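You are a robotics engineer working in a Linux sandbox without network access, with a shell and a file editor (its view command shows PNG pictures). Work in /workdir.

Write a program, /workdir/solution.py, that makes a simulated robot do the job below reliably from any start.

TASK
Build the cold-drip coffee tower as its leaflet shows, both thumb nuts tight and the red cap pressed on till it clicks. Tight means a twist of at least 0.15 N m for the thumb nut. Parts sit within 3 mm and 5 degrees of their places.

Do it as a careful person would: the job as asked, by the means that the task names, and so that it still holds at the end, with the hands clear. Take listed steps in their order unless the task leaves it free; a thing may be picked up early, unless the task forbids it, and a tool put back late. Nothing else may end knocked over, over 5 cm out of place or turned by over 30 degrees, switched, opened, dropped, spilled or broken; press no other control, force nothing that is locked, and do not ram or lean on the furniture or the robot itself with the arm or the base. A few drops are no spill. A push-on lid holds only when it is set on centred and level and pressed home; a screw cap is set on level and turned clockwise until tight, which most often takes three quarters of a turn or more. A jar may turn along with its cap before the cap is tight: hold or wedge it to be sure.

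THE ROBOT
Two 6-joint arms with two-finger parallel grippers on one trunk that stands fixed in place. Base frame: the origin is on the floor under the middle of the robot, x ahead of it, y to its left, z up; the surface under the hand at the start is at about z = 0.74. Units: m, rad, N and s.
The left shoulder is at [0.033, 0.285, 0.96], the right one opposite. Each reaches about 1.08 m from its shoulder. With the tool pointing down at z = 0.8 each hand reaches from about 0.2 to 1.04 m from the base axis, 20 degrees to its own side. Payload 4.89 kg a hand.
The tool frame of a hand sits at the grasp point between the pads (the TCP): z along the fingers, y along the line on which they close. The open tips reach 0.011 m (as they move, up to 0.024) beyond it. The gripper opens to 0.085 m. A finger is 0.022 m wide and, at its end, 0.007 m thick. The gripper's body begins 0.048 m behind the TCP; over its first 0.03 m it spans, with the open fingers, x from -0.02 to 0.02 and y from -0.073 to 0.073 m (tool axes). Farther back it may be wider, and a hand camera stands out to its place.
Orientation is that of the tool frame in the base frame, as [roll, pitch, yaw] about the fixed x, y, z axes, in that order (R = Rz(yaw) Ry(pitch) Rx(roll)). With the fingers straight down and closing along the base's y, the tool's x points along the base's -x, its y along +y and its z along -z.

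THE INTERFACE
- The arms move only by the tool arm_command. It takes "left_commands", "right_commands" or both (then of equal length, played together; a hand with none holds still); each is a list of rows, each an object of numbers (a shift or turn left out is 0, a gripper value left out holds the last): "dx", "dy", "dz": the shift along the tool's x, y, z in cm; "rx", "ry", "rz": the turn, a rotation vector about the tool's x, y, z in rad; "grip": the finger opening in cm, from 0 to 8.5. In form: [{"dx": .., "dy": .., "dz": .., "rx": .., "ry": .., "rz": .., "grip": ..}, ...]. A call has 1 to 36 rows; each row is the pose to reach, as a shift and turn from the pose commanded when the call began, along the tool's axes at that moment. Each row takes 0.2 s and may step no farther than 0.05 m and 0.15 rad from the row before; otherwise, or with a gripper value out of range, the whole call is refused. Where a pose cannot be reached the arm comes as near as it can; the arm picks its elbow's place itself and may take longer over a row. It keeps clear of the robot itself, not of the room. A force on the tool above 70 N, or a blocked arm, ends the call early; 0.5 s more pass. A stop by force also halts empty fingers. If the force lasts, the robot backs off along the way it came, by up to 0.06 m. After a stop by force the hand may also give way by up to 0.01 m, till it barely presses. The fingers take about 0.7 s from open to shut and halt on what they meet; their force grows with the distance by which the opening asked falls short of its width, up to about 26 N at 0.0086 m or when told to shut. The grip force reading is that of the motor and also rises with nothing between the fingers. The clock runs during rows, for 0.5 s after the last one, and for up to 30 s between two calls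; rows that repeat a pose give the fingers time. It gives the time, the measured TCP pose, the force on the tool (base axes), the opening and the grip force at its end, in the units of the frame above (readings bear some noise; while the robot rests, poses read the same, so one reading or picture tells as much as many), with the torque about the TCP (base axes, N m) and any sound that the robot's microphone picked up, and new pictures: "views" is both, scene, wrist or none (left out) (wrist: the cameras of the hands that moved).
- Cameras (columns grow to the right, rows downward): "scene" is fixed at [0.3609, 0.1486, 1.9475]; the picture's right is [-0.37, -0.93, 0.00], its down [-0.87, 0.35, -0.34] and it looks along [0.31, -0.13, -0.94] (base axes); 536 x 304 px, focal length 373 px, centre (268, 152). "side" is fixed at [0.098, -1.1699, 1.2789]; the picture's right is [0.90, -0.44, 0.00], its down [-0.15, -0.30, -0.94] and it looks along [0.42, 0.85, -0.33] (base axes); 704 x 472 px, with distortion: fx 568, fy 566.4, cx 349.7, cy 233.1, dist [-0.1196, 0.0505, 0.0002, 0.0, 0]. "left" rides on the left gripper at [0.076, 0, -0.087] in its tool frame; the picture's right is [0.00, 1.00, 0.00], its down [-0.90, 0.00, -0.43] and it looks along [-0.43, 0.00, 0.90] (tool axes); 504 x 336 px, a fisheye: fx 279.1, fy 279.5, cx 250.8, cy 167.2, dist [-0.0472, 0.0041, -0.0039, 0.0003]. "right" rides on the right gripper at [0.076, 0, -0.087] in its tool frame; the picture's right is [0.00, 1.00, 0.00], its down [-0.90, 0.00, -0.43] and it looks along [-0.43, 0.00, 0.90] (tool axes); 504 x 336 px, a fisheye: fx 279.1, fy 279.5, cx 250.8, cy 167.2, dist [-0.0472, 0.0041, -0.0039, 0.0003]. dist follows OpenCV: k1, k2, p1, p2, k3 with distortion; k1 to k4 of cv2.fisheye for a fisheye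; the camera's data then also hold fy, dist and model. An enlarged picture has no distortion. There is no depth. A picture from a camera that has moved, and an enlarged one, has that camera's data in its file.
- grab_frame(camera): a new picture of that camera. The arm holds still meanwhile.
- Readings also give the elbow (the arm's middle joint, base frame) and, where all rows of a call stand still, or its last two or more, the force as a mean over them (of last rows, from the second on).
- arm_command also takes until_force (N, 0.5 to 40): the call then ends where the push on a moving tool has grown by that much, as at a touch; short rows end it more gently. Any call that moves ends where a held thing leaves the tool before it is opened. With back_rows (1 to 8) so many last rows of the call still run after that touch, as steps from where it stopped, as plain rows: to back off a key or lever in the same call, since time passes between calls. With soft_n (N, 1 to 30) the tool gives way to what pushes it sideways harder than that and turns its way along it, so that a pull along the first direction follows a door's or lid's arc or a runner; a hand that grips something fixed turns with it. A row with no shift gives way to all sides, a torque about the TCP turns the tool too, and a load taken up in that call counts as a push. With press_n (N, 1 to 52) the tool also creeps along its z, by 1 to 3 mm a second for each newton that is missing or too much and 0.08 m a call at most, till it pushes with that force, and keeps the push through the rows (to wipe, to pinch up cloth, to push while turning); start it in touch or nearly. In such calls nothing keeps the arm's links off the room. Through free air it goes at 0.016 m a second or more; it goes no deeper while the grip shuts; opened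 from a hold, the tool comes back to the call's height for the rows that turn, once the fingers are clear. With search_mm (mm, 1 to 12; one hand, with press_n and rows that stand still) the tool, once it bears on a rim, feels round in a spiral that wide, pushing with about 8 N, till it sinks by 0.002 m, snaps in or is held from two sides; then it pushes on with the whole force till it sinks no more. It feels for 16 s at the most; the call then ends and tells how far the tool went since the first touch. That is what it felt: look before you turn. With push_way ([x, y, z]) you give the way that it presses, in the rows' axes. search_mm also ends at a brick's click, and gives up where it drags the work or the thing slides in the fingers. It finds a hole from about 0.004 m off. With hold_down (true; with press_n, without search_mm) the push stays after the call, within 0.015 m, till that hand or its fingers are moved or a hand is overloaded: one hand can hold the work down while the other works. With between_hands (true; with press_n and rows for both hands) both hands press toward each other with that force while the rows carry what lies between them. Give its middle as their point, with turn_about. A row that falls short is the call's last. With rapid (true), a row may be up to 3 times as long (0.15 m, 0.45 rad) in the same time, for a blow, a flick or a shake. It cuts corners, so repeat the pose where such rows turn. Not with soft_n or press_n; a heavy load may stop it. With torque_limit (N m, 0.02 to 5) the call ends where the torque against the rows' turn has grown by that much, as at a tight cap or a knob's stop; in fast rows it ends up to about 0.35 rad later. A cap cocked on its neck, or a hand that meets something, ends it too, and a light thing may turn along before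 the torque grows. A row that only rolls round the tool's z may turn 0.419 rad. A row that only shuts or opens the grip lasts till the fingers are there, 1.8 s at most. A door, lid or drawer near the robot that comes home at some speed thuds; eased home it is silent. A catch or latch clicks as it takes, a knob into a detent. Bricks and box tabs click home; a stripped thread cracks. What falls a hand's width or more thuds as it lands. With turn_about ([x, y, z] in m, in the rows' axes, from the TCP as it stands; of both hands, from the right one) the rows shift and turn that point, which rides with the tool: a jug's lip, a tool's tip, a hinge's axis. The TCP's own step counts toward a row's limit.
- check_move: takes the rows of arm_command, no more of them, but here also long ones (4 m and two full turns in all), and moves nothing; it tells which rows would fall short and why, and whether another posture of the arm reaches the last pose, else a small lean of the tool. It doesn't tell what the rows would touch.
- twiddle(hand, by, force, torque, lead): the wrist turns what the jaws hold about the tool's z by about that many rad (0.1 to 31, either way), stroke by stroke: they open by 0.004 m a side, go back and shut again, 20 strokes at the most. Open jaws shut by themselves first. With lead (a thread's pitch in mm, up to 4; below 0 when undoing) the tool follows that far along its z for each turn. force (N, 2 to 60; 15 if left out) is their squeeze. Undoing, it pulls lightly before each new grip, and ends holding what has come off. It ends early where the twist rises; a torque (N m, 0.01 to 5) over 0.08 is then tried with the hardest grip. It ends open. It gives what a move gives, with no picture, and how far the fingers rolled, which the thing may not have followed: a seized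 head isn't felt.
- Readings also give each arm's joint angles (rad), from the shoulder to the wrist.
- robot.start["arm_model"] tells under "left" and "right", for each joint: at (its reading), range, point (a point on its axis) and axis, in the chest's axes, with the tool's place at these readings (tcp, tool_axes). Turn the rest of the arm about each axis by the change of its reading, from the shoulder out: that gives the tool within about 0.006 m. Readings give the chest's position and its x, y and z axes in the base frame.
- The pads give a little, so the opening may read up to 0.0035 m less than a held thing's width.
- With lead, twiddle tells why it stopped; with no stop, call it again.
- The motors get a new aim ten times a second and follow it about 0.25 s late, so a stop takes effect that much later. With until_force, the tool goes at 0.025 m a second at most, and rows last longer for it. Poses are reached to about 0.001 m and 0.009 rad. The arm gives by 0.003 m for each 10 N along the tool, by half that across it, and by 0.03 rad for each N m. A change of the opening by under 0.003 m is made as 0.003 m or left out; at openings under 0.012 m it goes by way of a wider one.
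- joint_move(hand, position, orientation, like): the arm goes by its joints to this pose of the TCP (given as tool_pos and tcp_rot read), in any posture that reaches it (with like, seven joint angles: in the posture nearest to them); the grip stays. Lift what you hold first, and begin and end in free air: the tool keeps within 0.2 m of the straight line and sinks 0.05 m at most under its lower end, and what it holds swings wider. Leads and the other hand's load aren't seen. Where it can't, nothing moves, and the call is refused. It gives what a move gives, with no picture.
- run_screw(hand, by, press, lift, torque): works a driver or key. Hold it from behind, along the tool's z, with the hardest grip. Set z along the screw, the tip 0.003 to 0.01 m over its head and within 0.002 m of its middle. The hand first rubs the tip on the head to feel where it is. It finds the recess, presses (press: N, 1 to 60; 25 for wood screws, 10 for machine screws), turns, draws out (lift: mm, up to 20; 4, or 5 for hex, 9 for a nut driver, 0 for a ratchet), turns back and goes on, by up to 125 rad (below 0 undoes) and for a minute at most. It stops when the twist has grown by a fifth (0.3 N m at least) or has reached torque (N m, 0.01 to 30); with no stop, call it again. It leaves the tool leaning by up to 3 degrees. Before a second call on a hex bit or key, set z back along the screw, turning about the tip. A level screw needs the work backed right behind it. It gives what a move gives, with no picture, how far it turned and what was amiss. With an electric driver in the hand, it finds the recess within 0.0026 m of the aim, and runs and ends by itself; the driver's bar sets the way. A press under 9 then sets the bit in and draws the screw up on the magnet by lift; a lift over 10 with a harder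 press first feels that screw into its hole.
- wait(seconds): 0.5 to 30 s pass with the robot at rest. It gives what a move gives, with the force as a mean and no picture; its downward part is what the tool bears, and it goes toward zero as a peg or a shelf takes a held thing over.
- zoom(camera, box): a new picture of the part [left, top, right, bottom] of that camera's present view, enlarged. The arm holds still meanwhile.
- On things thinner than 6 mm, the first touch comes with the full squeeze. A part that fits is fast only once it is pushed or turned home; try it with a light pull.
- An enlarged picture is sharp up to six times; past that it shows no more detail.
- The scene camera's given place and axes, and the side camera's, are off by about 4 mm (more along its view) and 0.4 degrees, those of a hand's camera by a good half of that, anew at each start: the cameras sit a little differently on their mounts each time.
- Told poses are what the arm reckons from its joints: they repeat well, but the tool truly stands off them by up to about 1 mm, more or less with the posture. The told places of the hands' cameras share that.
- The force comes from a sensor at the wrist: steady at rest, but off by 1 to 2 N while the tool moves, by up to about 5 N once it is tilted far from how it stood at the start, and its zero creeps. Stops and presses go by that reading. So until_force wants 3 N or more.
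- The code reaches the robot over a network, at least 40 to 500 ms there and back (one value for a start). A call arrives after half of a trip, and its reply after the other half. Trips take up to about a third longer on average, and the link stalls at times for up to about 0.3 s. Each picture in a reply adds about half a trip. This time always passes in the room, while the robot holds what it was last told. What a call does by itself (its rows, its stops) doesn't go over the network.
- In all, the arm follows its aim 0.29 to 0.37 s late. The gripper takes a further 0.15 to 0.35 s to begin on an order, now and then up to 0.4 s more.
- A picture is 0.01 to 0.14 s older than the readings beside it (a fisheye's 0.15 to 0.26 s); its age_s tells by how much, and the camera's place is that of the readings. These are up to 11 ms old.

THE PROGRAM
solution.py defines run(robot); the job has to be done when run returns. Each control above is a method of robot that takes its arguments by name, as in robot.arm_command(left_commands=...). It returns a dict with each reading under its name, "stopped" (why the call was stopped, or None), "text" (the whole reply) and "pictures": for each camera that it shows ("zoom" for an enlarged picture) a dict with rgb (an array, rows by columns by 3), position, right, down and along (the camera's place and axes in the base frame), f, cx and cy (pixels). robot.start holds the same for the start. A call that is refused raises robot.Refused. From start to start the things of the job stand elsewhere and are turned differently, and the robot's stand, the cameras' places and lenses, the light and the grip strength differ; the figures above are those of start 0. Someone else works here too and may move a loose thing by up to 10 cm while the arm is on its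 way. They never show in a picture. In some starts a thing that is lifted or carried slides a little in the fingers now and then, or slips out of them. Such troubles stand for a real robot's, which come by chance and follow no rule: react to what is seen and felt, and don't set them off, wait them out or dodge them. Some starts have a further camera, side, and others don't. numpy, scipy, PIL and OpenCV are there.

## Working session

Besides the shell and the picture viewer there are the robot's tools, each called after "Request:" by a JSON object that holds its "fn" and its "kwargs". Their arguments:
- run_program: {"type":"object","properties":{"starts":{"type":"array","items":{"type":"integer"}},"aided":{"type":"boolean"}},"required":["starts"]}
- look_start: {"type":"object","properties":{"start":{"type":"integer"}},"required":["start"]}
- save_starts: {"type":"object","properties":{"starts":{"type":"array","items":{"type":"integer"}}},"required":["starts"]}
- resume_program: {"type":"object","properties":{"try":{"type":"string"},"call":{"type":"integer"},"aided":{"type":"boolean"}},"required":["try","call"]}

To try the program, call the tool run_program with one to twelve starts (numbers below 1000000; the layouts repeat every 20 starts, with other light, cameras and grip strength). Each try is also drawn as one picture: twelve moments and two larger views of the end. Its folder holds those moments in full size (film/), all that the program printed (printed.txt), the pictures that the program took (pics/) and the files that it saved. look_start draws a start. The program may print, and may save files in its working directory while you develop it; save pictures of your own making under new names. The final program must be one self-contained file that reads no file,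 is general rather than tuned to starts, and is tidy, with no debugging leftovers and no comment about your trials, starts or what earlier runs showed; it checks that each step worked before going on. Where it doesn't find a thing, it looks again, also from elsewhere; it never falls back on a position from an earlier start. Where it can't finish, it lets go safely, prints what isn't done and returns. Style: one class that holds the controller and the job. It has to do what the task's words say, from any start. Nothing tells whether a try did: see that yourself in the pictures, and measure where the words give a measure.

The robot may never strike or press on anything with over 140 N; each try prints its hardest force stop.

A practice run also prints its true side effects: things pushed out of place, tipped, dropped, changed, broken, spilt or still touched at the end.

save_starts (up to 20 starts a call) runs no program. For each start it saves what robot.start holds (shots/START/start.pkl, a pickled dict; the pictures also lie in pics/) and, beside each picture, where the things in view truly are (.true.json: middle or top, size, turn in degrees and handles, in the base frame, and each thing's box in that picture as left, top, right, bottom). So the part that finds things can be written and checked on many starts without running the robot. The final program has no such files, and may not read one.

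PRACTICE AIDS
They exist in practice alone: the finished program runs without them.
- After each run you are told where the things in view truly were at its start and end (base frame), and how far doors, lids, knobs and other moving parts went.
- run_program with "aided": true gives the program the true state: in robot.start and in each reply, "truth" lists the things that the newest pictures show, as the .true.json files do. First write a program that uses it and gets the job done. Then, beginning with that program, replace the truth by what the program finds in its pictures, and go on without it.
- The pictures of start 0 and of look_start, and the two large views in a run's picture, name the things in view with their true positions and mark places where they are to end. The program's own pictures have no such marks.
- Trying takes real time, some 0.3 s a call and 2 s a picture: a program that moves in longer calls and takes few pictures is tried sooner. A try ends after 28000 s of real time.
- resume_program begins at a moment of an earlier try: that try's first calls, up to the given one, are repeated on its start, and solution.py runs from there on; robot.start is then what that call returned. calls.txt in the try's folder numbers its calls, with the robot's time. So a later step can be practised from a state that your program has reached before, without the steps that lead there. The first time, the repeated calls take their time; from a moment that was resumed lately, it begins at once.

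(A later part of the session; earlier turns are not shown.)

```bash
cd /workdir && sed -n 860,1210p core.py
```

```text
    def colour(self, views, thing):
        """The thing's colour, or None if no picture shows it."""
        points, found = carried(thing.pose, surface(thing.kind, 5)), []
        for view in views:
            pixels = np.rint(self.project(view, points)).astype(int)
            pixels = pixels[((pixels >= 0) & (pixels < view.image.shape[1::-1])).all(1)]
            if len(pixels) > 0.3 * len(points):
                found.append(self.colours(view, np.median(view.image[pixels[:, 1], pixels[:, 0]], 0)))
        return np.median(found, 0) if found else None

    def nearness(self, kind, places):
        """How near places are to where a kind of thing was lost, from 0 to 1."""
        away = places - self.last_seen[kind][:2, 3] if kind in self.last_seen else 0 * places
        return 1 / (1 + (away ** 2).sum(-1) / 0.2 ** 2)

    def is_apart(self, thing, others):
        """Tells whether the thing's foot stands beside the others, given as a map of heights."""
        points = carried(thing.pose, surface(thing.kind, 5))
        foot = points[points[:, 2] < points[:, 2].min() + 0.01]
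        return (others[cells_of(foot)] > foot[:, 2] + 0.006).mean() < 0.25

    def find(self, chart, kind, tilt, level):
        """The best match for a kind of thing that rests at this tilt and level, or None."""
        others, ranked = self.heights(self.things), []
        for match, pose in self.guesses(chart, kind, rests(kind, tilt, level), 30):
            thing = Record(kind=kind, pose=pose)
            colour = self.colour(chart.views, thing)
            if colour is not None and self.is_apart(thing, others):
                ranked.append((match * likeness(kind, colour) * self.nearness(kind, pose[:2, 3]), thing))
        ranked.sort(key=lambda entry: -entry[0])
        found = []
        for match, thing in ranked[:4]:
            if match > 0.5 * ranked[0][0]:
                starts = [rocked(kind, thing.pose, *tip) for tip in TIPS]
                quality = self.best_fit(thing, self.showing(chart.views, thing), 0.007, (0.004, 0.06), starts)
                thing.score = match ** 0.5 * quality ** 2
                if thing.score > 0.1 and self.is_apart(thing, others) and not self.is_mistake(thing):
                    found.append(thing)
        return max(found, key=lambda thing: thing.score, default=None)

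    def find_parts(self, chart):
        """Finds the parts that stand upright in the trays; of two claims to one spot the clearer wins."""
        def find(kind):
            return self.find(chart, kind, 0, TABLE + (0.009 if 'shelf' in kind else 0.003))

        finds = {kind: find(kind) for kind in COLOURS}
        while any(finds.values()):
            part = max(filter(None, finds.values()), key=lambda part: part.score)
            if self.is_apart(part, self.heights(self.things)):
                self.things.append(part)
            finds[part.kind] = find(part.kind) if part.kind in self.missing() else None

    def is_mistake(self, thing):
        """Tells whether a close look has already shown that nothing of the kind lies like this."""
        return any(other.kind == thing.kind and abs(other.pose[:3, 3] - thing.pose[:3, 3]).max() < 0.006
                   and other.pose[:3, 2] @ thing.pose[:3, 2] > 0.98 for other in self.mistakes)

    def showing(self, views, thing, share=0.15):
        """The pictures that take in at least this share of the thing."""
        points = carried(thing.pose, surface(thing.kind, 10))
        return [view for view in views if (abs(self.project(view, points) / view.image.shape[1::-1] - 0.5)
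                                           < 0.5).all(1).mean() > share]

    def find_tray(self, hand, views):
        """Measures the tray on a hand's side in that hand's pictures, finding it first if need be."""
        tray = self.trays.get(hand)
        if not tray or not self.confirm(tray, self.showing(views, tray), 0.005, (0.0002, 0.001)):
            (_, pose), = self.guesses(self.chart(views), 'tray', rests('tray', 0, TABLE), 1)
            tray = self.trays[hand] = Record(kind='tray', pose=pose)
            self.fit(tray, self.showing(views, tray), 0.005, (0.0002, 0.001))

    def solve_mount(self, hand, views, base):
        """Finds how the hand's camera truly sits, from pictures of the base; gives the misfit."""
        marks = np.array([(x, y, 0.022) for x in (-0.08, 0, 0.08) for y in (-0.05, 0.05)])
        seen = []
        for view in views:
            alone = Record(kind='base', pose=base.pose)
            if self.fit(alone, [view], 0.014, (0.005, 0.02)).mean() < 0.5:
                return np.inf
            seen.append(carried(np.linalg.inv(self.camera(view)) @ alone.pose, marks))

        def misfit(values):
            mount, pose = nudged(np.eye(4), values[:6]), nudged(base.pose, values[6:])
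            rays = [carried(np.linalg.inv(view.told @ mount) @ pose, marks) for view in views]
            errors = [(a[:, :2] / a[:, 2:] - b[:, :2] / b[:, 2:]) * a[:, 2:] / 0.0004 for a, b in zip(rays, seen)]
            return np.r_[np.ravel(errors), values / np.r_[[0.003] * 3, [0.005] * 3, 1, 1, 1e-5, 1e-4, 1e-4, 1]]

        best = optimize.least_squares(misfit, np.zeros(12), x_scale=0.001)
        self.mounts[hand], base.pose = nudged(np.eye(4), best.x[:6]), nudged(base.pose, best.x[6:])
        return 0.0004 * np.sqrt(np.mean(best.fun[:-12] ** 2))

    def survey(self, hand, wide=False):
        """Pictures from above of the hand's side of the table and of its middle."""
        self.make_way(hand)
        side, views = SIDES[hand], []
        for number in range(5):
            x = (0.54, 0.83)[number % 2] if wide else (0.66, 0.76)[number % 2]
            self.travel(hand, hand_pose([x, 0.065 + side * 0.14 * (4 - number), 1.08], side * np.pi / 2))
            views += [self.enlarge(hand, [left, 0, left + 196, 196]) for left in (70, 238)]
        return views

    def calibrate(self, hand, base):
        """Looks at the base from four sides to learn how the hand's camera sits."""
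        views = self.circle(hand, [base], ((0.215, 0), (0.095, 0), (0.095, 2.1), (0.095, -2.1)))
        self.rise(hand, 0.08)
        if self.solve_mount(hand, views, base) > 0.0006:
            raise RuntimeError('the base was not seen clearly')

    def base_guesses(self, views):
        return [pose for _, pose in self.guesses(self.chart(views), 'base', rests('base', 0, TABLE + 0.008), 4)]

    def take_stock(self):
        """Finds the base, the trays and the parts; on the way it learns each camera's place and tint."""
        self.park('left')
        surveys = {hand: self.survey(hand) for hand in SIDES}
        views = sum(surveys.values(), [])
        base = Record(kind='base', pose=self.base_guesses(views)[0])
        for hand in reversed(SIDES):
            self.calibrate(hand, base)
        chart = self.chart(views)
        for hand in SIDES:
            self.find_tray(hand, surveys[hand])
            self.tints[hand] += self.colour(surveys[hand], self.trays[hand])
        self.middle = np.mean([tray.pose[:2, 3] for tray in self.trays.values()], 0)
        self.things, self.tower = [base], {0: base}
        self.find_parts(chart)
        for step in self.pending():
            if step.kind in self.missing():
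                self.search(step)

    def pending(self):
        return [step for step in STEPS if step.number not in self.tower]

    def loose(self):
        """The parts that have been found and are not yet built in."""
        return [thing for thing in self.things if not any(thing is other for other in self.tower.values())]

    def missing(self):
        """The kinds of the parts that are still to be found."""
        kinds = Counter(step.kind for step in self.pending()) - Counter(part.kind for part in self.loose())
        return list(kinds.elements())

    def forget(self, part):
        self.last_seen[part.kind] = part.pose
        self.things = [thing for thing in self.things if thing is not part]

    def examine(self, rivals):
        """Looks closely at a spot, and takes on the one of the rival finds there that fits, if any."""
        part = Record(kind=rivals[0].kind, pose=rivals[0].pose)
        views = self.circle('left' if part.pose[1, 3] > 0.03 else 'right', rivals)
        starts = [rocked(part.kind, rival.pose, *tip) for rival in rivals for tip in TIPS]
        if self.best_fit(part, views, 0.006, (0.004, 0.08), starts) > 0.58:
            self.things.append(part)
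            return True
        self.mistakes += rivals
        return False

    def recover(self, chart, kind):
        """Examines the spots where the chart most suggests a kind of thing, however it lies."""
        finds = [self.find(chart, kind, tilt, TABLE + level) for tilt in tilts(kind) for level in (0.003, 0.018)]
        finds = sorted(filter(None, finds), key=lambda thing: -thing.score)
        for _ in range(2):
            middles = [middle_of(thing) for thing in finds]
            near = [np.linalg.norm(middle - middles[0]) < 0.035 for middle in middles]
            if not finds or self.examine(list(compress(finds, near))):
                return
            finds = list(compress(finds, np.logical_not(near)))

    def search(self, step):
        """Looks for the parts whose place is not known, in ever more pictures."""
        toward = self.last_seen[step.kind][1, 3] - self.middle[1] if step.kind in self.last_seen else SIDES[step.hand]
        views = []
        for wide, hand in product((False, True), sorted(SIDES, key=lambda hand: -toward * SIDES[hand])):
            views += self.survey(hand, wide)
            self.find_tray(hand, [view for view in views if view.hand == hand])
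            for part in self.loose():
                showing = self.showing(views, part, 0.9)
                if showing and not self.confirm(part, showing, 0.005, (0.001, 0.02)):
                    self.forget(part)
            for kind in self.missing():
                self.recover(self.chart(views), kind)
            if step.kind not in self.missing():
                return

    def move_tower(self, pose):
        """Takes it that the base, with all that is built on it, has slid to this pose."""
        base = self.tower[0].pose
        change = nudged(base, difference(pose, base) * [1, 1, 0, 0, 0, 1]) @ np.linalg.inv(base)
        for thing in self.tower.values():
            thing.pose = change @ thing.pose

    def follow_tower(self, views):
        """Measures where the tower stands by its base; tells whether the pictures show that."""
        base = self.tower[0]
        before = base.pose
        shown = self.fit(base, views, 0.007, (0.001, 0.003)).mean() > 0.65
        after, base.pose = base.pose, before
        if shown:
            self.move_tower(after)
        return shown

    def find_tower(self, hand):
        """Finds the tower anew, not far from where it stood."""
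        before, views = self.tower[0].pose, self.survey(hand)
        known, self.things = self.things, self.loose()
        guesses, self.things = self.base_guesses(views), known
        for pose in guesses:
            self.move_tower(pose if pose[:3, 0] @ before[:3, 0] > 0 else pose @ turn(z=np.pi))
            if np.linalg.norm(pose[:2, 3] - before[:2, 3]) < 0.2 and self.follow_tower(self.showing(views, self.tower[0])):
                return
        self.move_tower(before)

    def check_tower(self, hand, step):
        """Measures the tower with empty hands; what the step builds on is built again if it is gone."""
        views = self.circle(hand, self.tower.values())
        if not self.follow_tower(views):
            self.find_tower(hand)
            views = self.circle(hand, self.tower.values())
        for number in filter(None, step.on):
            if not self.confirm(self.tower[number], views, 0.005, (0.002, 0.02)):
                self.forget(self.tower.pop(number))

    # ---- Planning ----

    def seat(self, step):
        """Where the step's part belongs, going by the parts that it sits on."""
        along = step.x - np.mean([STEPS[i].x for i in step.on])
        spots = np.array([self.tower[i].pose @ [along, 0, step.z - STEPS[i].z, 1] for i in step.on])
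        x, y = spots[0, :2] - spots[-1, :2] if 'shelf' in step.kind else self.tower[0].pose[:2, 0]
        return shift(*spots.mean(0)[:2], TABLE + step.z) @ turn(z=np.arctan2(y, x))

    def maps(self, part):
        """What a hand that goes for this part should keep above, and how much each matters."""
        heights, trays = self.obstacles(part), self.heights(self.trays.values())
        return [(20, widened(heights, 1)), (3, widened(trays, 1)), (4, widened(heights, 2)),
                (1.5, widened(heights, 4)), (0.5, widened(heights, 7))]

    def awkwardness(self, hand, poses, opening, maps, lift):
        """What speaks against each tool pose: things in the way, reach up to lift above it, lean, roll."""
        lean, raised = np.arccos(np.clip(-poses[:, 2, 2], -1, 1)), shift(z=lift) @ poses
        arm = arm_state(hand, raised)
        cost = 0.15 * abs(arm.roll) + 30 * np.maximum(0.04 - arm.spare, 0) + 8 * np.maximum(lean - 0.8, 0)
        able = (lean < 1.02) & reachable(hand, poses) & reachable(hand, raised, 0.004)
        if maps:
            points = carried(poses[able], hand_points(round(opening, 3)))
            cells = cells_of(points)
            for weight, heights in maps:
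                cost[able] += weight * np.clip((heights[cells] - points[..., 2]).max(-1) / 0.003, 0, 1)
            cost[able] += 20 * (wrist_room(maps[-1][1], hand, poses[able]) < 0)
        return cost + 100 * ~able

    def placing(self, hand, step, held, width, maps):
        """The cost of seating a part that is held by this tool pose, and the best turn of the seat."""
        seat = self.seat(step)
        entry = maps[0][1][cells_of(carried(seat, surface(step.kind, 5)))].max() - seat[2, 3]
        poses = seat @ spins(step.kind) @ held
        cost = self.awkwardness(hand, poses, width + 0.005, maps, entry + 0.02)
        ahead = shift(z=entry + 0.03) @ poses @ shift(x=-0.07)
        cost += 2 * ~reachable(hand, ahead) * ('shelf' not in step.kind) + 4 * (hand != step.hand)
        return cost.min(), spins(step.kind)[cost.argmin()]

    def least_placing(self, step, maps):
        """For each hand, the cost of seating the step's part with the best of all grips."""
        return {hand: min(grip.cost + self.placing(hand, step, grip.pose, grip.width, maps)[0]
                          for grip in grips(step.kind)) for hand in SIDES}

    def stands(self, step, found, maps):
        """Poses beside the trays, as upright as the part was found, and how ill each suits the next grip."""
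        spots = np.array([shift(*self.middle + [x, y]) for x in np.linspace(-0.14, 0.16, 9)
                          for y in (*np.linspace(-0.135, 0.135, 7), -0.515, 0.515)])
        turns = np.array([turn(z=heading) for heading in np.linspace(0, 2 * np.pi, 16, endpoint=False)])
        grip, points, least = grips(step.kind)[0], surface(step.kind, 8), self.least_placing(step, maps)
        poses, costs = [], []
        for tilt in (tilt for tilt in tilts(step.kind)[:2] if np.cos(tilt) > found[2, 2] - 0.5):
            resting = (spots[:, None] @ turns @ rests(step.kind, tilt, TABLE)[0]).reshape(-1, 4, 4)
            hands = resting @ (hand_pose(points.mean(0), 0, tilt - 0.8) @ shift(z=-0.035) if tilt else grip.pose)
            cost = np.min([self.awkwardness(hand, hands, grip.opening, maps, 0.1) + least[hand] for hand in SIDES], 0)
            cost = cost.reshape(len(spots), -1) - min(least.values())
            # The valve has no foot to stand on.
            cost = cost + 7 if tilt else cost.min(1, keepdims=True) + 0 * cost + 50 * (step.kind == 'valve')
            x, y = np.moveaxis(carried(resting, points)[..., :2] - self.middle, 2, 0)
            crowded = headroom(widened(maps[-1][1], 7), resting, points) < -0.002
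            edge = np.minimum(x + 0.18, 0.565 - abs(y)).min(1)
            costs.append(cost.ravel() + 100 * (crowded | (edge < 0)) + 50 * np.maximum(0.08 - edge, 0))
            poses.append(resting)
        return Record(poses=np.vstack(poses), costs=np.hstack(costs))

    def standing(self, hand, held, opening, stands, maps):
        """The cost of putting down a part that is held by this tool pose, and the best stand for it."""
        poses = stands.poses @ held
        likely = np.argsort(stands.costs + self.awkwardness(hand, poses, opening, [], 0.1))[:64]
        cost = stands.costs[likely] + self.awkwardness(hand, poses[likely], opening, maps, 0.1)
        return cost.min(), stands.poses[likely[cost.argmin()]]

    def failures(self, poses):
        """How many of the grips that have failed in this step each tool pose resembles."""
        return sum((np.linalg.norm(poses[:, :2, 3] - pose[:2, 3], axis=1) < 0.02) & (poses[:, 2, 3] < pose[2, 3] + 0.003)
                   & (abs((poses[:, :3, 1:3] * pose[:3, 1:3]).sum(1)) > 0.88).all(1) for pose in self.failed_grips)

    def best_grip(self, part, choices, maps, afterwards):
        """The hand and grip that cost least, counting what afterwards asks for getting rid of the part."""
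        best, poses = Record(total=np.inf), part.pose @ spins(part.kind)
        lift = max(TABLE + 0.13 - carried(part.pose, surface(part.kind, 5))[:, 2].min(), 0.03)
        for grip, hand in product(sorted(choices, key=lambda grip: grip.cost), SIDES):
            if grip.cost < best.total - 0.3:
                cost = grip.cost + self.awkwardness(hand, poses @ grip.pose, grip.opening, maps, lift)
                cost += 6 * self.failures(poses @ grip.pose)
                total = cost.min() + (afterwards(hand, grip) if cost.min() < min(best.total, 100) else 100)
                if total < best.total:
                    best = Record(total=total, hand=hand, part=part, pose=poses[cost.argmin()], grip=grip)
        return best

    def plan(self, step, part):
        """How to take the part: straight to its seat, or else to a better place on the table."""
        maps = self.maps(part)
        choices = side_grips('valve') if part.kind == 'valve' and part.pose[2, 2] < 0.7 else grips(part.kind)
        plan = self.best_grip(part, choices, maps,
                              lambda hand, grip: self.placing(hand, step, grip.pose, grip.width, maps)[0])
        plan.direct = True
        least = min(self.least_placing(step, maps).values()) if plan.total > 15 else 0
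        if plan.total > least + 15:
            stands = self.stands(step, part.pose, maps)
            detour = self.best_grip(part, grips(part.kind) + side_grips(part.kind), maps,
                                    lambda hand, grip: self.standing(hand, grip.pose, grip.opening, stands, maps)[0])
            detour.direct, detour.total = False, detour.total + least + 12
            plan = min(plan, detour, key=lambda option: option.total)
        return plan

    def clarity(self, thing, tool, opening):
        """How well the edges that a hand's camera would see fix the thing in its least sure direction."""
        eye = (tool @ CAMERA)[:3, 3]
        points, ways = self.visible(thing, eye, tool, opening, 3)
        normals = np.cross(ways, points - eye)[(abs(fisheye(tool, points) - [252, 168]) < [240, 158]).all(1)]
        level = normals[:, :2] / (np.linalg.norm(normals, axis=1)[:, None] + 1e-9)
        return np.linalg.eigvalsh(level.T @ level)[0]

    def outlook(self, hand, goal, things):
        """The tool pose near goal from which the camera sees the things best past the load."""
        heights = widened(self.obstacles(), 7) + 0.02
        points, best, most = self.bulk(hand, self.opening(hand)), goal, 0
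        for ahead, aside, above in product((0, 0.04, 0.07, 0.095), (0, 0.06, -0.06, 0.1, -0.1), (0, 0.04)):
            pose = goal @ shift(-ahead, aside)
            pose[2, 3] = goal[2, 3]
            pose = shift(z=above - min(headroom(heights, pose, points), 0)) @ pose
            self.load.part.pose = pose @ self.load.offset
            score = min(self.clarity(thing, pose, self.opening(hand)) for thing in things)
            score *= (1 - 3 * np.hypot(ahead - 0.075, aside) - 2 * above) * reachable(hand, pose)
            if score > most:
                best, most = pose, score
        self.load.part.pose = self.tool(hand) @ self.load.offset
        return best
```

```bash
cd /workdir && sed -n 1210,1543p core.py; cat dev_tail.py drop.py mk.py
```

```text
        return best

    # ---- Handling ----

    def look_again(self, hand, part, views):
        """Looks at a loose part once more and refines its pose."""
        before = part.pose
        views.append(self.look(hand, part))
        if not self.confirm(part, views[-1:], 0.007, (0.002, 0.03), [shift(z=z) @ before for z in (-0.0025, 0.0025)]):
            self.forget(part)
            raise RuntimeError('it is not where it was seen')
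        if np.linalg.norm(part.pose[:2, 3] - before[:2, 3]) > 0.003:
            del views[:-1]
        self.confirm(part, views, 0.002, (0.002, 0.05))

    def reach_for(self, plan):
        """Brings the open fingers down beside the part, watching it on the way."""
        hand, part, grip = plan.hand, plan.part, plan.grip
        part.pose, views, points = plan.pose, [], hand_points(round(grip.opening, 3))
        self.make_way(hand)
        self.travel(hand, part.pose @ grip.pose, grip.opening)
        depth = -headroom(widened(self.heights([part]), 6), part.pose @ grip.pose, points)
        for above in (depth + 0.012, 0):
            self.look_again(hand, part, views)
            goal = part.pose @ grip.pose
            goal = shift(z=max(above, min(0.001 - headroom(self.obstacles(part), goal, points), 0.003))) @ goal
            over = shift(z=self.tool(hand)[2, 3] - goal[2, 3]) @ goal
            self.move(hand, over)
            if over[2, 3] > goal[2, 3] and self.feel(hand, goal) and self.tool(hand)[2, 3] > goal[2, 3] + 0.003:
                self.failed_grips.append(self.tool(hand))
                raise RuntimeError('something is in the way of the fingers')
        self.look_again(hand, part, views)

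    def pick(self, plan):
        """Takes the part in the hand."""
        hand, part, grip = plan.hand, plan.part, plan.grip
        self.reach_for(plan)
        self.grip(hand, grip.width - 0.004 if part.kind == 'collar' else 0)
        if abs(self.opening(hand) - grip.width + 0.001) > 0.004:
            self.grip(hand, grip.opening)
            self.failed_grips.append(self.tool(hand))
            self.forget(part)
            raise RuntimeError('the fingers did not close on it')
        offset = np.linalg.inv(self.tool(hand)) @ part.pose
        self.load = Record(hand=hand, part=part, width=grip.width, offset=offset, skew=np.eye(4),
                           found=part.pose, returnable=plan.direct)
        self.inspect()
        if part.kind == 'collar':
            # The soft collar looks displaced when it is squeezed; only later changes count.
            centred = shift(y=-offset[1, 3]) @ offset
            self.load.skew, self.load.offset = np.linalg.inv(self.load.offset) @ centred, centred

    def inspect(self):
        """Measures how the part sits in the hand, where it may have slid; tells whether it was seen."""
        load, tool = self.load, self.tool(self.load.hand)
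        view, held = self.look(load.hand, load.part), load.offset @ np.linalg.inv(load.skew)
        pads = shift(z=fingertip(load.width) - 0.012)

        def slid(drops, swings):
            return [shift(z=-drop) @ tool @ pads @ turn(y=swing) @ np.linalg.inv(pads) @ held
                    for drop, swing in product(drops, swings)]

        near = slid((0, 0.003, 0.006, 0.01, -0.003, -0.006), [0]) + slid([0], (0.08, -0.08))
        quality = self.best_fit(load.part, [view], 0.005, (0.002, 0.04), near)
        if quality < 0.75:
            far = slid((0, 0.005, 0.01, 0.016), (0, 0.1, -0.1, 0.2, -0.2, 0.35, -0.35))
            quality = self.best_fit(load.part, [view], 0.005, (0.002, 0.04), [load.part.pose, *far])
        if quality > 0.45:
            load.offset = np.linalg.inv(tool) @ load.part.pose @ load.skew
        load.part.pose = tool @ load.offset
        return quality > 0.45

    def release(self, gap=0.005):
        load, self.load = self.load, None
        self.grip(load.hand, min(load.width + gap, 0.085))

    def put_down(self, step):
        """Sets the part that a hand holds back where it was, or on the table as nearly upright as can be."""
        load, maps = self.load, self.maps(self.load.part)
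        held, stand = np.linalg.inv(load.offset), load.found
        back, load.returnable = load.returnable, False
        if not back:
            stand = self.standing(load.hand, held, load.width + 0.014, self.stands(step, load.found, maps), maps)[1]
        self.travel(load.hand, stand @ held)
        self.inspect()
        goal = stand @ np.linalg.inv(load.offset)
        for above in (0.045, 0.035):
            self.move(load.hand, shift(z=above) @ goal)
        self.feel(load.hand, shift(z=-0.01) @ goal, 0.0025)
        if back and self.tool(load.hand)[2, 3] > goal[2, 3] + 0.005:
            raise RuntimeError('it does not go back to its place')
        load.part.pose = settled(step.kind, load.part.pose, carried(stand, surface(step.kind, 5))[:, 2].min())
        self.release(0.016)
        self.rise(load.hand, 0.03)

    def sight(self, step, spin):
        """Measures what the part is to sit on, looking past the part in the hand."""
        hand, members = self.load.hand, [self.tower[i] for i in step.on]
        self.travel(hand, self.outlook(hand, self.seat(step) @ spin @ np.linalg.inv(self.load.offset), members))
        if step.on == [0]:
            shown = self.follow_tower([self.look(hand, *members)])
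        else:
            shown = all(self.confirm(member, [self.look(hand, member)], 0.004, (0.001, 0.005)) for member in members)
        if not shown:
            self.put_down(step)
            self.check_tower(hand, step)
            raise RuntimeError('its seat was not where it was expected')

    def is_in(self, step, part, lead_in=0.0):
        """Tells whether the part, as last measured, is in its seat or no more than lead_in above it."""
        off = part.pose[:3, 3] - self.seat(step)[:3, 3]
        return np.hypot(*off[:2]) < 0.003 and -0.004 < off[2] < lead_in + 0.003 and part.pose[2, 2] > np.cos(0.07)

    def place(self, step):
        """Lowers the part that the hand holds into its seat, till it is felt to rest there."""
        hand, part = self.load.hand, self.load.part
        spin = self.placing(hand, step, np.linalg.inv(self.load.offset), self.load.width, self.maps(part))[1]

        def goal(above):
            return shift(z=above) @ self.seat(step) @ spin @ np.linalg.inv(self.load.offset)

        def is_down():
            return part.pose[2, 3] - self.seat(step)[2, 3] < LEAD_INS.get(step.kind, 0) + 0.003

        for attempt in range(3):
            self.sight(step, spin)
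            entry = -headroom(self.obstacles(), self.seat(step), surface(part.kind, 4))
            self.travel(hand, goal(entry + 0.02))
            if not self.inspect():
                raise RuntimeError('it has shifted in the fingers')
            for above in (0.008, 0.004):
                self.move(hand, goal(entry + above))
            if not self.feel(hand, goal(-0.006), 0.0025):
                # A lightly held part that meets something slides in the fingers instead.
                self.inspect()
            elif attempt and not is_down():
                self.press(hand, 8, search_mm=4)
                self.feel(hand, shift(z=goal(-0.006)[2, 3] - self.tool(hand)[2, 3]) @ self.tool(hand), 0.0025)
            if step.kind == 'nut' and part.pose[2, 3] < self.seat(step)[2, 3] + 0.001:
                self.put_down(step)
                part.pose = part.pose @ shift(z=0.016) @ turn(y=np.pi)
                raise RuntimeError('it is upside down, for its thread does not bear on the stud')
            if is_down():
                return
            self.rise(hand, goal(entry + 0.01)[2, 3] - self.tool(hand)[2, 3])
        raise RuntimeError('it does not go into its seat')

    def verify(self, hand, step, part):
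        """Looks whether the part has stayed in its seat; forgets its place if it is not seen."""
        before = part.pose
        starts = [shift(z=z) @ before for z in (self.seat(step)[2, 3] - before[2, 3], 0.003)]
        self.rise(hand, 0.03)
        if not self.confirm(part, [self.look(hand, part)], 0.004, (0.002, 0.04), starts):
            starts += [rocked(part.kind, before, *tip) for tip in product((-0.25, 0, 0.25), repeat=2)]
            if not self.confirm(part, self.circle(hand, [part]), 0.006, (0.004, 0.08), starts):
                self.forget(part)
                raise RuntimeError('it is no longer in its seat')
        if not self.is_in(step, part):
            raise RuntimeError('it is not fully in its seat')

    def tighten(self, hand, step):
        """Screws down the nut that the fingers hold or flank on its stud."""
        seat = self.seat(step)
        centred = hand_pose(seat[:3, 3] + [0, 0, 0.007 + fingertip(0.025)], 0)
        if self.load:
            centred[:2, 3], self.load = (self.tool(hand) @ shift(z=fingertip(0.025)))[:2, 3], None
        centred = centred @ turn(z=-arm_state(hand, centred).roll)

        def twiddle(by):
            stopped = self.call('twiddle', hand=hand, by=by, lead=1.25, torque=0.25)['stopped']
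            self.move(hand, centred, 0.038)
            return 'torque' in str(stopped) or 'too hard' in str(stopped)

        if not any(twiddle(14.0) for _ in range(2)):
            # The thread's drag twists the post in its socket and the nut would clamp it so.
            # Drawing the shelf round the same way meanwhile lets both spring back square.
            aside = shift(*seat[:3, 1] * -np.sign(step.x) * 0.0055) @ centred
            for _ in range(4):
                self.move(hand, centred @ turn(z=-2.6))
                self.grip(hand, 0)
                self.move(hand, aside @ turn(z=-2.6))
                stopped = self.follow(hand, [aside @ turn(z=roll) for roll in np.arange(-2.5, 2.6, 0.1)],
                                      torque_limit=0.2)
                self.move(hand, shift(*centred[:3, 3] - aside[:3, 3]) @ self.tool(hand))
                self.grip(hand, 0.038)
                if stopped:
                    break
            self.move(hand, centred)
            if not any(twiddle(6.0) for _ in range(4)):
                raise RuntimeError('the nut does not get tight')

    def press_cap(self, hand, step):
        """Starts the cap on the stem if the hand holds it, then presses on its top till it clicks."""
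        self.sounds = []
        if self.load:
            self.feel(hand, shift(z=-0.012) @ self.tool(hand), 0.002, 12)
            self.release(0.012)
        top = self.tool(hand)
        lowest = [-0.011 * np.clip(top[2, 0] / 0.2, -1, 1), 0, fingertip(0)]
        top[:3, 3] = self.seat(step)[:3, 3] + [0, 0, 0.0172] - top[:3, :3] @ lowest
        self.rise(hand, top[2, 3] + 0.016 - self.tool(hand)[2, 3])
        self.move(hand, shift(z=0.016) @ top)
        self.grip(hand, 0)
        self.feel(hand, shift(z=-0.006) @ top, 0.002)
        for force in (20, 35, 50):
            if not any('snap' in sound or 'click' in sound for sound in self.sounds):
                self.press(hand, force)
        self.rise(hand, 0.02)
        self.grip(hand, 0.04)

    def base_shift(self):
        """The least shift of the base that brings the tower's top as far within reach as it can be."""
        base = self.tower[0]
        crowded = widened(self.obstacles(base), 6) > TABLE
        foot = carried(base.pose, surface('base', 8))
        front = min(foot[:, 0].min(), self.middle[0] - 0.18)
        tops = [('right', 0.074, 0.32), ('right', -0.074, 0.32), ('right', 0, 0.41), ('left', 0, 0.42)]

        def cost(way):
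            blocked = np.array([crowded[cells_of(foot + way * t)].sum() for t in (0, 0.5, 1)])
            if blocked.max() > blocked[0] or foot[:, 0].min() + way[0] < front:
                return np.inf
            spares = [arm_state(hand, hand_pose((base.pose @ [x, 0, z, 1])[:3] + way, 0)).spare for hand, x, z in tops]
            return np.linalg.norm(way) + 5 * np.maximum(0.015 - np.array(spares), 0).sum()

        return min(np.array([(-x, y, 0) for x in range(22) for y in range(-14, 15)]) / 100, key=cost)

    def fetch_base(self):
        """Draws the base nearer by its ring if it stands too far away."""
        base, angles = self.tower[0], np.linspace(0, 2 * np.pi, 24, endpoint=False)
        for _ in range(4):
            way = self.base_shift()
            if np.linalg.norm(way) < 0.015:
                return
            hand, maps = 'left' if base.pose[1, 3] > 0 else 'right', self.maps(base)
            rings = np.array([hand_pose([0, 0, 0.022 + fingertip(0.082)], np.arctan2(-way[0], way[1]) + angle)
                              for angle in angles])
            cost = sum(self.awkwardness(hand, shift(*base.pose[:3, 3] + way * t) @ rings, 0.082, maps, 0.1)
                       for t in (0, 0.5, 1))
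            ring = rings[np.argmin(cost + 12 * abs(np.sin(angles)))]
            self.make_way(hand)
            self.travel(hand, shift(*base.pose[:3, 3]) @ ring, 0.082)
            if self.follow_tower([self.look(hand, base)]):
                self.drag(hand, shift(*base.pose[:3, 3]) @ ring, way)
            if not self.follow_tower([self.look(hand, base)]):
                self.find_tower(hand)

    def drag(self, hand, ring, way):
        """Grips the base's ring, with the hand at this pose, and slides the base along the way."""
        self.move(hand, shift(z=0.03) @ ring)
        self.feel(hand, shift(z=-0.006) @ ring, 0.0025)
        if self.tool(hand)[2, 3] < ring[2, 3] + 0.0025:
            self.rise(hand, 0.0025)
            self.grip(hand, 0)
            start = self.tool(hand)
            self.feel(hand, shift(*way * (1 + 0.004 / np.linalg.norm(way))) @ start, force=25)
            self.move_tower(shift(*self.tool(hand)[:2, 3] - start[:2, 3]) @ self.tower[0].pose)
            self.grip(hand, 0.085)
        self.rise(hand, 0.12)

    # ---- The job ----

    def fetch(self, step):
        """Takes a part for this step in its hand, setting it upright or nearer first if need be."""
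        for _ in range(4):
            if step.kind in self.missing():
                self.search(step)
            plans = [self.plan(step, part) for part in self.loose() if part.kind == step.kind]
            if not plans:
                self.mistakes = []
                raise RuntimeError('it is not to be found')
            plan = min(plans, key=lambda plan: plan.total)
            if plan.total > 100:
                self.forget(plan.part)
                raise RuntimeError('it is out of reach')
            self.pick(plan)
            if plan.direct:
                return plan
            self.put_down(step)
        raise RuntimeError('it does not stay upright')

    def mount(self, step):
        """Does one step of the leaflet."""
        if step.kind == 'base':
            return self.take_stock()
        if self.load:
            self.put_down(step)
        if len(self.tower) == 1:
            self.fetch_base()
        part = next((part for part in self.loose() if part.kind == step.kind
                     and self.is_in(step, part, LEAD_INS.get(step.kind, 0))), None)
        if part:
            plan = self.best_grip(part, grips(part.kind), self.maps(part), lambda hand, _: 4 * (hand != step.hand))
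            self.reach_for(plan)
        else:
            plan = self.fetch(step)
            self.place(step)
        if step.kind == 'nut':
            self.tighten(plan.hand, step)
        elif step.kind == 'cap':
            self.press_cap(plan.hand, step)
        elif self.load:
            self.release()
        self.verify(plan.hand, step, plan.part)
        self.tower[step.number], self.mistakes, self.failed_grips = plan.part, [], []

    def attempt(self, name, action, *arguments):
        """Runs an action and tells whether it went through."""
        try:
            action(*arguments)
            return True
        except Exception as trouble:
            print(f'{name}: {trouble}')
            return False

    def build(self):
        """Builds as much of the tower as can be built, then lets go and clears the hands."""
        attempts = Counter()
        while self.pending() and attempts[self.pending()[0].number] < 10:
            step = self.pending()[0]
            attempts[step.number] += 1
            self.attempt(step.kind, self.mount, step)
        if self.pending():
            print('Not done:', ', '.join(step.kind for step in self.pending()))
        for _ in range(3):
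            if self.load:
                self.attempt('letting go', self.put_down, self.pending()[0])
        for hand in SIDES:
            if not self.attempt('clearing the hands', self.park, hand):
                self.attempt('clearing the hands', self.rise, hand, 0.05)


def run(robot):
    TowerBuilder(robot).build()


# ---------------- development hooks ----------------
import time as _time, pickle as _pickle, base64 as _b64, zlib as _zlib, traceback as _tb
np.set_printoptions(precision=1, suppress=True, linewidth=220)
_RESUME = None
_STOP = 99
_LIMIT = 3600
_KEYS = ('mounts', 'tints', 'things', 'tower', 'load', 'trays', 'middle', 'failed_grips', 'mistakes', 'last_seen')
_NAMES = {'drip tower base': 'base', 'small carafe': 'carafe', 'drip collar': 'collar', 'amber grounds glass': 'amber glass', 'stone filter': 'filter', 'drip spreader': 'spreader', 'blue water glass': 'blue glass', 'drip valve': 'valve', 'tank lid': 'lid', 'thumb nut': 'nut'}
def _d(a, b):
    d = difference(a, b); return '[%.1f %.1f %.1f|%.1f %.1f %.1f]' % (*(d[:3] * 1e3), *np.degrees(d[3:]))
def _p(a): return '(%.1f %.1f %.1f t%.1f)' % (*(a[:3, 3] * 1e3), np.degrees(np.arccos(np.clip(a[2, 2], -1, 1))))
class _Stop(BaseException): pass
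class Dev(TowerBuilder):
    n = 0; depth = 0; quiet = 0; nov = 0; truth = {}; events = []; tried = 0
    def log(self, *a):
        print('%4d %5.0f ' % (self.n, self.readings.get('time', 0)) + ' ' * self.depth + ' '.join(str(x) for x in a), file=self.f, flush=True)
    def save(self, name):
        _pickle.dump((self.n, {k: getattr(self, k) for k in _KEYS}), open('state_%s.pkl' % name, 'wb'))
    def call(self, control, **k):
        self.n += 1
        if _time.time() - self.t0 > _LIMIT: self.events.append('WATCHDOG'); raise _Stop
        try: r = super().call(control, **k); err = None
        except RuntimeError as e: r = self.readings; err = e
        except self.robot.Refused as e: self.log('REFUSED', control, e); raise
        if r.get('truth'): self.truth = r['truth']
        hand = k.get('hand') or ('left' if 'left_commands' in k else 'right')
        if control not in ('zoom', 'grab_frame'):
            t = r['text']; snd = [l for l in t.split('\n') if l.lower().startswith(('sound', 'heard', 'microphone'))]
            if r['stopped'] or control != 'arm_command' or len(k) > 1 or snd:
                self.log('CALL', control, {a: b for a, b in k.items() if 'commands' not in a}, 'stopped=', str(r['stopped']).replace('the force on the tool changed by as much as was asked', 'TOUCH').split(';')[0], _p(self.tool(hand)), 'F', np.array(r[hand + '_wrist_force']), 'T', r[hand + '_torque'], 'w %.1f' % (self.opening(hand) * 1e3), snd or '')
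            if control != 'arm_command' or 'search_mm' in k or 'press_n' in k: self.log('TEXT', ' / '.join(l for l in t.split('\n') if not l.startswith(('left_', 'right_', 'chest', 'time'))))
        if err: raise err
        return r
    def view(self, hand, picture):
        v = super().view(hand, picture); v.rgb = picture['rgb']; v.n = self.n; return v
    def best_fit(self, thing, views, reach, spread, starts):
        self.quiet += 1; q = super().best_fit(thing, views, reach, spread, starts); self.quiet -= 1
        return self.report(thing, views, q, starts[0])
    def fit(self, thing, views, reach, spread):
        before = thing.pose
        s = super().fit(thing, views, reach, spread); self.report(thing, views, s.mean(), before); return s
    def report(self, thing, views, q, before):
        if not self.quiet:
            tr = ''
            c = carried(thing.pose, np.array([[0, 0, surface(thing.kind, 5)[:, 2].max() / 2]]))[0]
            ds = [c - t['centre'] for t in self.truth if _NAMES.get(t['name'], t['name']) == thing.kind and 'centre' in t]
            if ds: tr = 'err %s' % (min(ds, key=np.linalg.norm) * 1e3)
            self.log('fit', thing.kind, [v.n for v in views], 'q%.2f' % q, _d(thing.pose, before), _p(thing.pose), tr)
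            if len(views) == 1:
                v = views[0]; im = np.ascontiguousarray(v.rgb).copy(); eye = self.camera(v)[:3, 3]
                P, _ = self.visible(thing, eye, v.tool, v.opening, max(.8, 9 * np.linalg.norm(thing.pose[:3, 3] - eye) / v.lens[0, 0] / MM))
                if len(P):
                    for u in np.clip(self.project(v, P), -50, 2000): cv2.circle(im, tuple(int(x) for x in u * 16), 12, (0, 255, 0), -1, cv2.LINE_AA, 4)
                cv2.imwrite('ov_%04d_%s.jpg' % (v.n, thing.kind.replace(' ', '')), im[..., ::-1], [cv2.IMWRITE_JPEG_QUALITY, 85])
                self.fits.append(dict(n=v.n, kind=thing.kind, pose=thing.pose, before=before, q=q, hand=v.hand, told=v.told, tool=v.tool, opening=v.opening, mount=self.mounts[v.hand], held=bool(self.load and self.load.part is thing), placed=any(thing is t for t in self.tower.values()), truth=[t for t in self.truth if _NAMES.get(t['name'], t['name']) == thing.kind], lens=v.lens, others=[(t.kind, t.pose) for t in self.things if t is not thing]))
        return q
    def mount(self, step):
        i = step.number
        self.tried = self.tried + 1 if getattr(self, 'last', None) == i else 0; self.last = i
        self.save('%02d' % i + ('_%d' % self.tried if self.tried else ''))
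        if i >= _STOP: raise _Stop
        self.log('=== STEP', i, step.kind, self.tried)
        try: return super().mount(step)
        except Exception as e:
            if not isinstance(e, RuntimeError): self.log(_tb.format_exc()); self.events.append('EXC@%d' % self.n)
            self.log('TROUBLE', str(e).split(';')[0], [f.name for f in _tb.extract_tb(e.__traceback__) if f.name not in ('f', 'mount', 'call')]); raise
    def attempt(self, name, action, *a):
        import io, contextlib
        out = io.StringIO()
        with contextlib.redirect_stdout(out): r = super().attempt(name, action, *a)
        if not r: self.events.append('[%s@%d]' % (out.getvalue().strip().replace(': it ', ':')[:32], self.n))
        return r
def _wrap(name, quiet=False, show=None):
    inner = getattr(Dev, name, None)
    if inner is None: return
    def f(self, *a, **k):
        self.depth += 1; self.quiet += quiet; t0 = _time.process_time()
        try: r = inner(self, *a, **k)
        finally: self.depth -= 1; self.quiet -= quiet
        s = show(self, r, *a) if show else r
        t0 = _time.process_time() - t0
        if name in ('search', 'examine') and self.truth: self.log('TRUTH', [(t['centre'], t.get('tilt')) for t in self.truth if 'centre' in t and _NAMES.get(t['name'], t['name']) == self.pending()[0].kind])
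        if s is not None: self.log(name, '->', s, 'cpu %.0f' % t0 if t0 > 3 else '')
        if r is False or r is np.False_: self.events.append('%s@%d/%d' % (name, len(self.tower), self.n))
        return r
    setattr(Dev, name, f)
_wrap('find', True, lambda s, r, c, k, t, l: (k, round(t, 2), round(l, 3), r and ('%.2f' % r.score, _p(r.pose))))
_wrap('find_tray', True, lambda s, r, h, v: (_p(s.trays[h].pose), round(np.degrees(np.arctan2(s.trays[h].pose[1, 0], s.trays[h].pose[0, 0])))))
_wrap('solve_mount', True, lambda s, r, h, v, b: (h, round(r * 1e3, 2), _d(s.mounts[h], np.eye(4)), _p(b.pose)))
_wrap('plan', False, lambda s, r, st, p: 'total %.1f' % r.total + (' %s direct %s cost %.1f grip %s open %.0f heading %.0f' % (r.hand, r.direct, r.grip.cost, _p(r.grip.pose), r.grip.opening * 1e3, np.degrees(np.arctan2(r.pose[1, 0], r.pose[0, 0]))) if r.total < np.inf else ''))
_wrap('base_shift', False, lambda s, r: r * 1e3)
_wrap('outlook', False, lambda s, r, h, g, t: _d(r, g))
_wrap('travel', False, lambda s, r, h, g, *a: _d(s.tool(h), g) if np.hypot(*difference(s.tool(h), g)[:2]) > .004 else None)
_wrap('grip', False, lambda s, r, h, o: '%.1f asked %.1f force %s' % (s.opening(h) * 1e3, o * 1e3, s.readings[h + '_grasp_force']))
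_wrap('inspect', False, lambda s, r: (r, s.load and _p(s.load.offset), s.load and np.degrees(s.load.offset[:2, 2])))
_wrap('place', False, lambda s, r, st: s.load and _d(s.load.part.pose, s.seat(st)))
_wrap('standing', False, lambda s, r, *a: None)
_wrap('put_down', False, lambda s, r, st: [(t.kind, _p(t.pose)) for t in s.loose() if t.kind == st.kind])
_wrap('search', False, lambda s, r, st: [(t.kind, _p(t.pose)) for t in s.loose() if t.kind == st.kind])
_wrap('verify', False, lambda s, r, h, st, p: _d(p.pose, s.seat(st)))
_wrap('examine', False, lambda s, r, rv: (r, [_p(x.pose) for x in rv], r and _p(s.things[-1].pose)))
for _n in ('pick', 'follow_tower', 'calibrate', 'take_stock', 'tighten', 'press_cap', 'fetch_base', 'find_tower', 'check_tower'): _wrap(_n)
def run(robot):
    t0 = _time.time(); b = Dev(robot); b.f = open('log.txt', 'w'); b.fits = []; b.events = []; b.t0 = t0
    if _RESUME:
        b.n, state = _pickle.loads(_zlib.decompress(_b64.b64decode(_RESUME))); b.__dict__.update(state)
    try: b.build()
    except _Stop: pass
    except Exception: print(_tb.format_exc()[-600:]); b.log(_tb.format_exc())
    _pickle.dump(b.fits, open('fits.pkl', 'wb')); b.save('end')
    print('steps', len(b.tower), 'real', round(_time.time() - t0), ' '.join(b.events))


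import random as _random
_rng = _random.Random()
_P = 0.35; _LIMIT = 5000
_follow, _pick = Dev.follow, Dev.pick
def _pick2(self, plan):
    _pick(self, plan)
    n = self.pending()[0].number; self.dropped = getattr(self, 'dropped', set())
    if n not in self.dropped and _rng.random() < _P: self.fuse = _rng.randint(3, 16)
    self.dropped.add(n)
def _follow2(self, hand, poses, opening=None, **o):
    fuse = getattr(self, 'fuse', None)
    if fuse is None or not self.load or o: self.fuse = None; return _follow(self, hand, poses, opening, **o)
    if fuse >= len(poses): self.fuse -= len(poses); return _follow(self, hand, poses, opening)
    self.fuse = None; load, self.load = self.load, None
    back, rows = np.linalg.inv(self.tool(hand)), []
    for i, pose in enumerate(poses[:fuse + 4]):
        rows.append(dict(zip(('dx', 'dy', 'dz', 'rx', 'ry', 'rz'), map(float, difference(back @ pose, np.eye(4)) * [100, 100, 100, 1, 1, 1]))))
        if i >= fuse: rows[-1]['grip'] = min(8.5, load.width * 100 + 1.5)
    self.call('arm_command', **{hand + '_commands': rows})
    load.part.pose = self.tool(hand) @ load.offset; self.forget(load.part); self.log('TESTDROP', load.part.kind, _p(load.part.pose))
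    raise RuntimeError('test drop')
Dev.pick, Dev.follow = _pick2, _follow2
"""mk.py [stop=N] [resume=runs/X/state_NN.pkl] [tail=file]"""
import sys,pickle,base64,zlib
a=dict(x.split('=') for x in sys.argv[1:])
t=open('dev_tail.py').read()
if 'stop' in a: t=t.replace('_STOP = 99','_STOP = '+a['stop'])
if 'resume' in a:
    raw=open(a['resume'],'rb').read(); print('resume at call',pickle.loads(raw)[0])
    t=t.replace('_RESUME = None','_RESUME = '+repr(base64.b64encode(zlib.compress(raw))))
if 'tail' in a: t+=open(a['tail']).read()
src=open('core.py').read()+t; compile(src,'solution.py','exec'); open('solution.py','w').write(src)
```

```bash
cd /workdir && cat cases.py t23.py stock2.py; cat zm.py st.py ed.py; ls runs | tail -30; df -h /workdir | tail -1; free -m
```

```text
"""drop cases: state before a search, its first survey, the truth"""
from st import *
from zm import zooms
import glob,re,os
def groups(run):
    fs=[f for n,f in sorted((int(f.split('/')[-1].split('_')[0]),f) for f in glob.glob('runs/%s/pics/*_zoom.png'%run))]
    cs=[json.load(open(f[:-4]+'.json')) for f in fs]; f0=(cs[0]['f'],cs[1]['f']); out=[]; i=0
    while i+10<=len(fs):
        if all(abs(cs[i+k]['f']-f0[k%2])<1.5 for k in range(10)): out.append((fs[i:i+10],'left' if cs[i]['position'][1]>0 else 'right',fs[i+10:i+13])); i+=10
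        else: i+=1
    return out
def collect(run,extra={}):
    lines=open('runs/%s/log.txt'%run).read().split('\n'); G=groups(run); g=-1; out=[]; seen=set(); Z=zooms(run) if os.path.exists('runs/%s/calls.txt'%run) else None
    for i,l in enumerate(lines):
        m=re.match(r'\s*(\d+)\s+\d+ === STEP (\d+) (.*) (\d+)$',l)
        if m: n,step,kind,tried=int(m[1]),int(m[2]),m[3],int(m[4]); fresh=True
        if 'find_tray ->' in l: g+=1
        if ' find -> ' in l and step and fresh:
            fresh=False
            if Z: first=next(f for c,f in Z.items() if c>n); gi=next((k for k,x in enumerate(G) if int(x[0][0].split('/')[-1][:-9])>=int(first.split('/')[-1][:-9])),None)
            else: gi=g
            tr=next((x for x in lines[i:] if 'TRUTH' in x),'')
            T=[(np.array(eval(a)),int(t)) for a,t in re.findall(r'\((\[[^\]]*\]), (\d+)\)',tr)]
            name='%02d'%step+('_%d'%tried if tried else ''); b=state(run,name)
            T=[t for t in T if not any(o.kind==kind and np.linalg.norm(middle_of(o)-t[0])<.02 for o in b.things)]
            if (run,n) in extra: T=[(np.array(extra[run,n][:3]),extra[run,n][3])]
            if T and gi is not None and gi<len(G) and kind in b.missing():
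                key=(kind,tuple(np.round(T[0][0],2)))
                if key not in seen: seen.add(key); out.append(dict(run=run,state=name,n=n,kind=kind,files=G[gi][0],hand=G[gi][1],close=G[gi][2],centre=T[0][0],tilt=T[0][1]))
    return out
EXTRA={('024_start40',697):(.762,-.414,.751,90),('024_start40',753):(.648,-.02,.751,90),('024_start43',888):(.7236,-.401,.753,0),('022_start25',444):(.625,-.275,.752,180)}
def setup(c):
    b=state(c['run'],c['state']); return b,[loadview(b,c['hand'],f) for f in c['files']]
if __name__=='__main__':
    old=pickle.load(open('cases.pkl','rb')) if os.path.exists('cases.pkl') else []
    old=[c for c in old if c['run'] not in sys.argv[1:]]
    C=old+[c for r in sys.argv[1:] for c in collect(r,EXTRA)]; pickle.dump(C,open('cases.pkl','wb'))
    for i,c in enumerate(C): print(i,c['run'],c['n'],c['kind'],c['hand'],c['centre'],c['tilt'])
from cases import *
C=pickle.load(open('cases.pkl','rb'))
for i in map(int,sys.argv[1:]):
    c=C[i]; b,views=setup(c); k=c['kind']; t0=time.process_time(); chart=b.chart(views); t1=time.process_time()
    S=b.spots(chart,k,12); t2=time.process_time()
    d=[np.linalg.norm(s-c['centre'][:2]) for _,s in S]; r=next((j for j,x in enumerate(d) if x<.05),None)
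    s='%2d %s %s t%d | rank %s d %.0f scores %s'%(i,c['run'][4:],k,c['tilt'],r,min(d)*1e3,np.array([x*100 for x,_ in S[:4]]))
    if r is not None:
        M=b.matches(chart,k,S[r][1],8); t3=time.process_time()
        if M:
            t=Record(kind=k,pose=M[0][1]); e=[np.linalg.norm(carried(p,np.array([[0,0,surface(k,5)[:,2].max()/2]]))[0]-c['centre'])*1e3 for _,p in M]
            q=b.best_fit(t,b.showing(views,t),.007,(.004,.08),[p for _,p in M]); cc=carried(t.pose,np.array([[0,0,surface(k,5)[:,2].max()/2]]))[0]
            s+=' | m %.1f e0 %.0f emin %.0f(%d) | q %.2f err %.1f %s cpu %.1f %.1f %.1f %.1f'%(M[0][0],e[0],min(e),np.argmin(e),q,np.linalg.norm(cc-c['centre'])*1e3,P(t.pose).split()[-1],t1-t0,t2-t1,t3-t2,time.process_time()-t3)
    print(s,flush=True)
"""offline stock-taking benchmark"""
from st import *
from stock import load
for run in sys.argv[1:]:
    t0=time.process_time(); b,st,views=load(run); s=int(run.split('start')[1])%20
    chart=b.chart(views); sv={'left':views[:10],'right':views[10:]}
    for h in SIDES:
        b.find_tray(h,sv[h]); b.tints[h]+=b.colour(sv[h],b.trays[h])
    tq=[b.best_fit(Record(kind='tray',pose=b.trays[h].pose),b.showing(sv[h],b.trays[h]),.005,(.0002,.001),[b.trays[h].pose]) for h in SIDES]
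    td=[np.linalg.norm(b.trays[h].pose[:2,3]-o.pose[:2,3])*1e3 for h,o in zip(SIDES,st['trays'])]
    base=st['tower'][0]; b.things=[base]; b.tower={0:base}; b.find_parts(chart)
    out=[]
    for t in b.loose():
        d=min([np.linalg.norm(t.pose[:3,3]-o.pose[:3,3]) for o in st['things'] if o.kind==t.kind] or [9])
        if d>.003 or t.score<.25: out.append('%s %.2f off %.1f %s'%(t.kind,t.score,d*1e3,P(t.pose)))
    print(run,'cpu %.0f'%(time.process_time()-t0),'tray q',np.array(tq),np.array(td),'missing',b.missing(),out,flush=True)
import glob
def zooms(run):
    ns=[int(l.split()[0]) for l in open('runs/%s/calls.txt'%run) if l.split() and l.split()[-1] in('zoom','grab_frame') and l.split()[0].isdigit()]
    fs=[f for n,f in sorted((int(f.split('/')[-1].split('_')[0]),f) for f in glob.glob('runs/%s/pics/*.png'%run)) if n]
    return dict(zip(ns[len(ns)-len(fs):] if len(fs)<len(ns) else ns,fs))
from off import *
import pickle
def state(run,name):
    b=bot(); n,st=pickle.load(open('runs/%s/state_%s.pkl'%(run,name),'rb')); b.__dict__.update(st)
    if isinstance(b.trays,list):
        b.trays=dict(zip(SIDES,b.trays)); b.middle=np.mean([t.pose[:2,3] for t in b.trays.values()],0)
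    if isinstance(b.tower,list): b.tower=dict(enumerate(b.tower))
    return b
def P(a): return '(%.1f %.1f %.1f t%.1f)' % (*(a[:3, 3] * 1e3), np.degrees(np.arccos(np.clip(a[2, 2], -1, 1))))
class Ed:
    def __init__(s,f='core.py'): s.f=f; s.t=open(f).read()
    def rep(s,a,b,n=1):
        assert s.t.count(a)==n,(s.t.count(a),a); s.t=s.t.replace(a,b)
    def cut(s,a,b,new):
        assert s.t.count(a)==1,(s.t.count(a),a); i=s.t.index(a); j=s.t.index(b,i+len(a)) if b else len(s.t); s.t=s.t[:i]+new+s.t[j:]
    def save(s): compile(s.t,s.f,'exec'); open(s.f,'w').write(s.t)
020_start25
020_start26
020_start29
021_start24
021_start25
021_start28
021_start32
021_start35
021_start36
022_start21
022_start25
022_start27
022_start28
022_start32
022_start33
022_start35
022_start44
023_start27
024_start40
024_start41
024_start42
024_start43
024_start45
024_start46
024_start47
024_start48
024_start49
024_start50
024_start51
024_start52
/dev/vda        252G  4.6G   77G   6% /
               total        used        free      shared  buff/cache   available
Mem:            3984         358        3400          13         464        3626
Swap:              0           0           0
```

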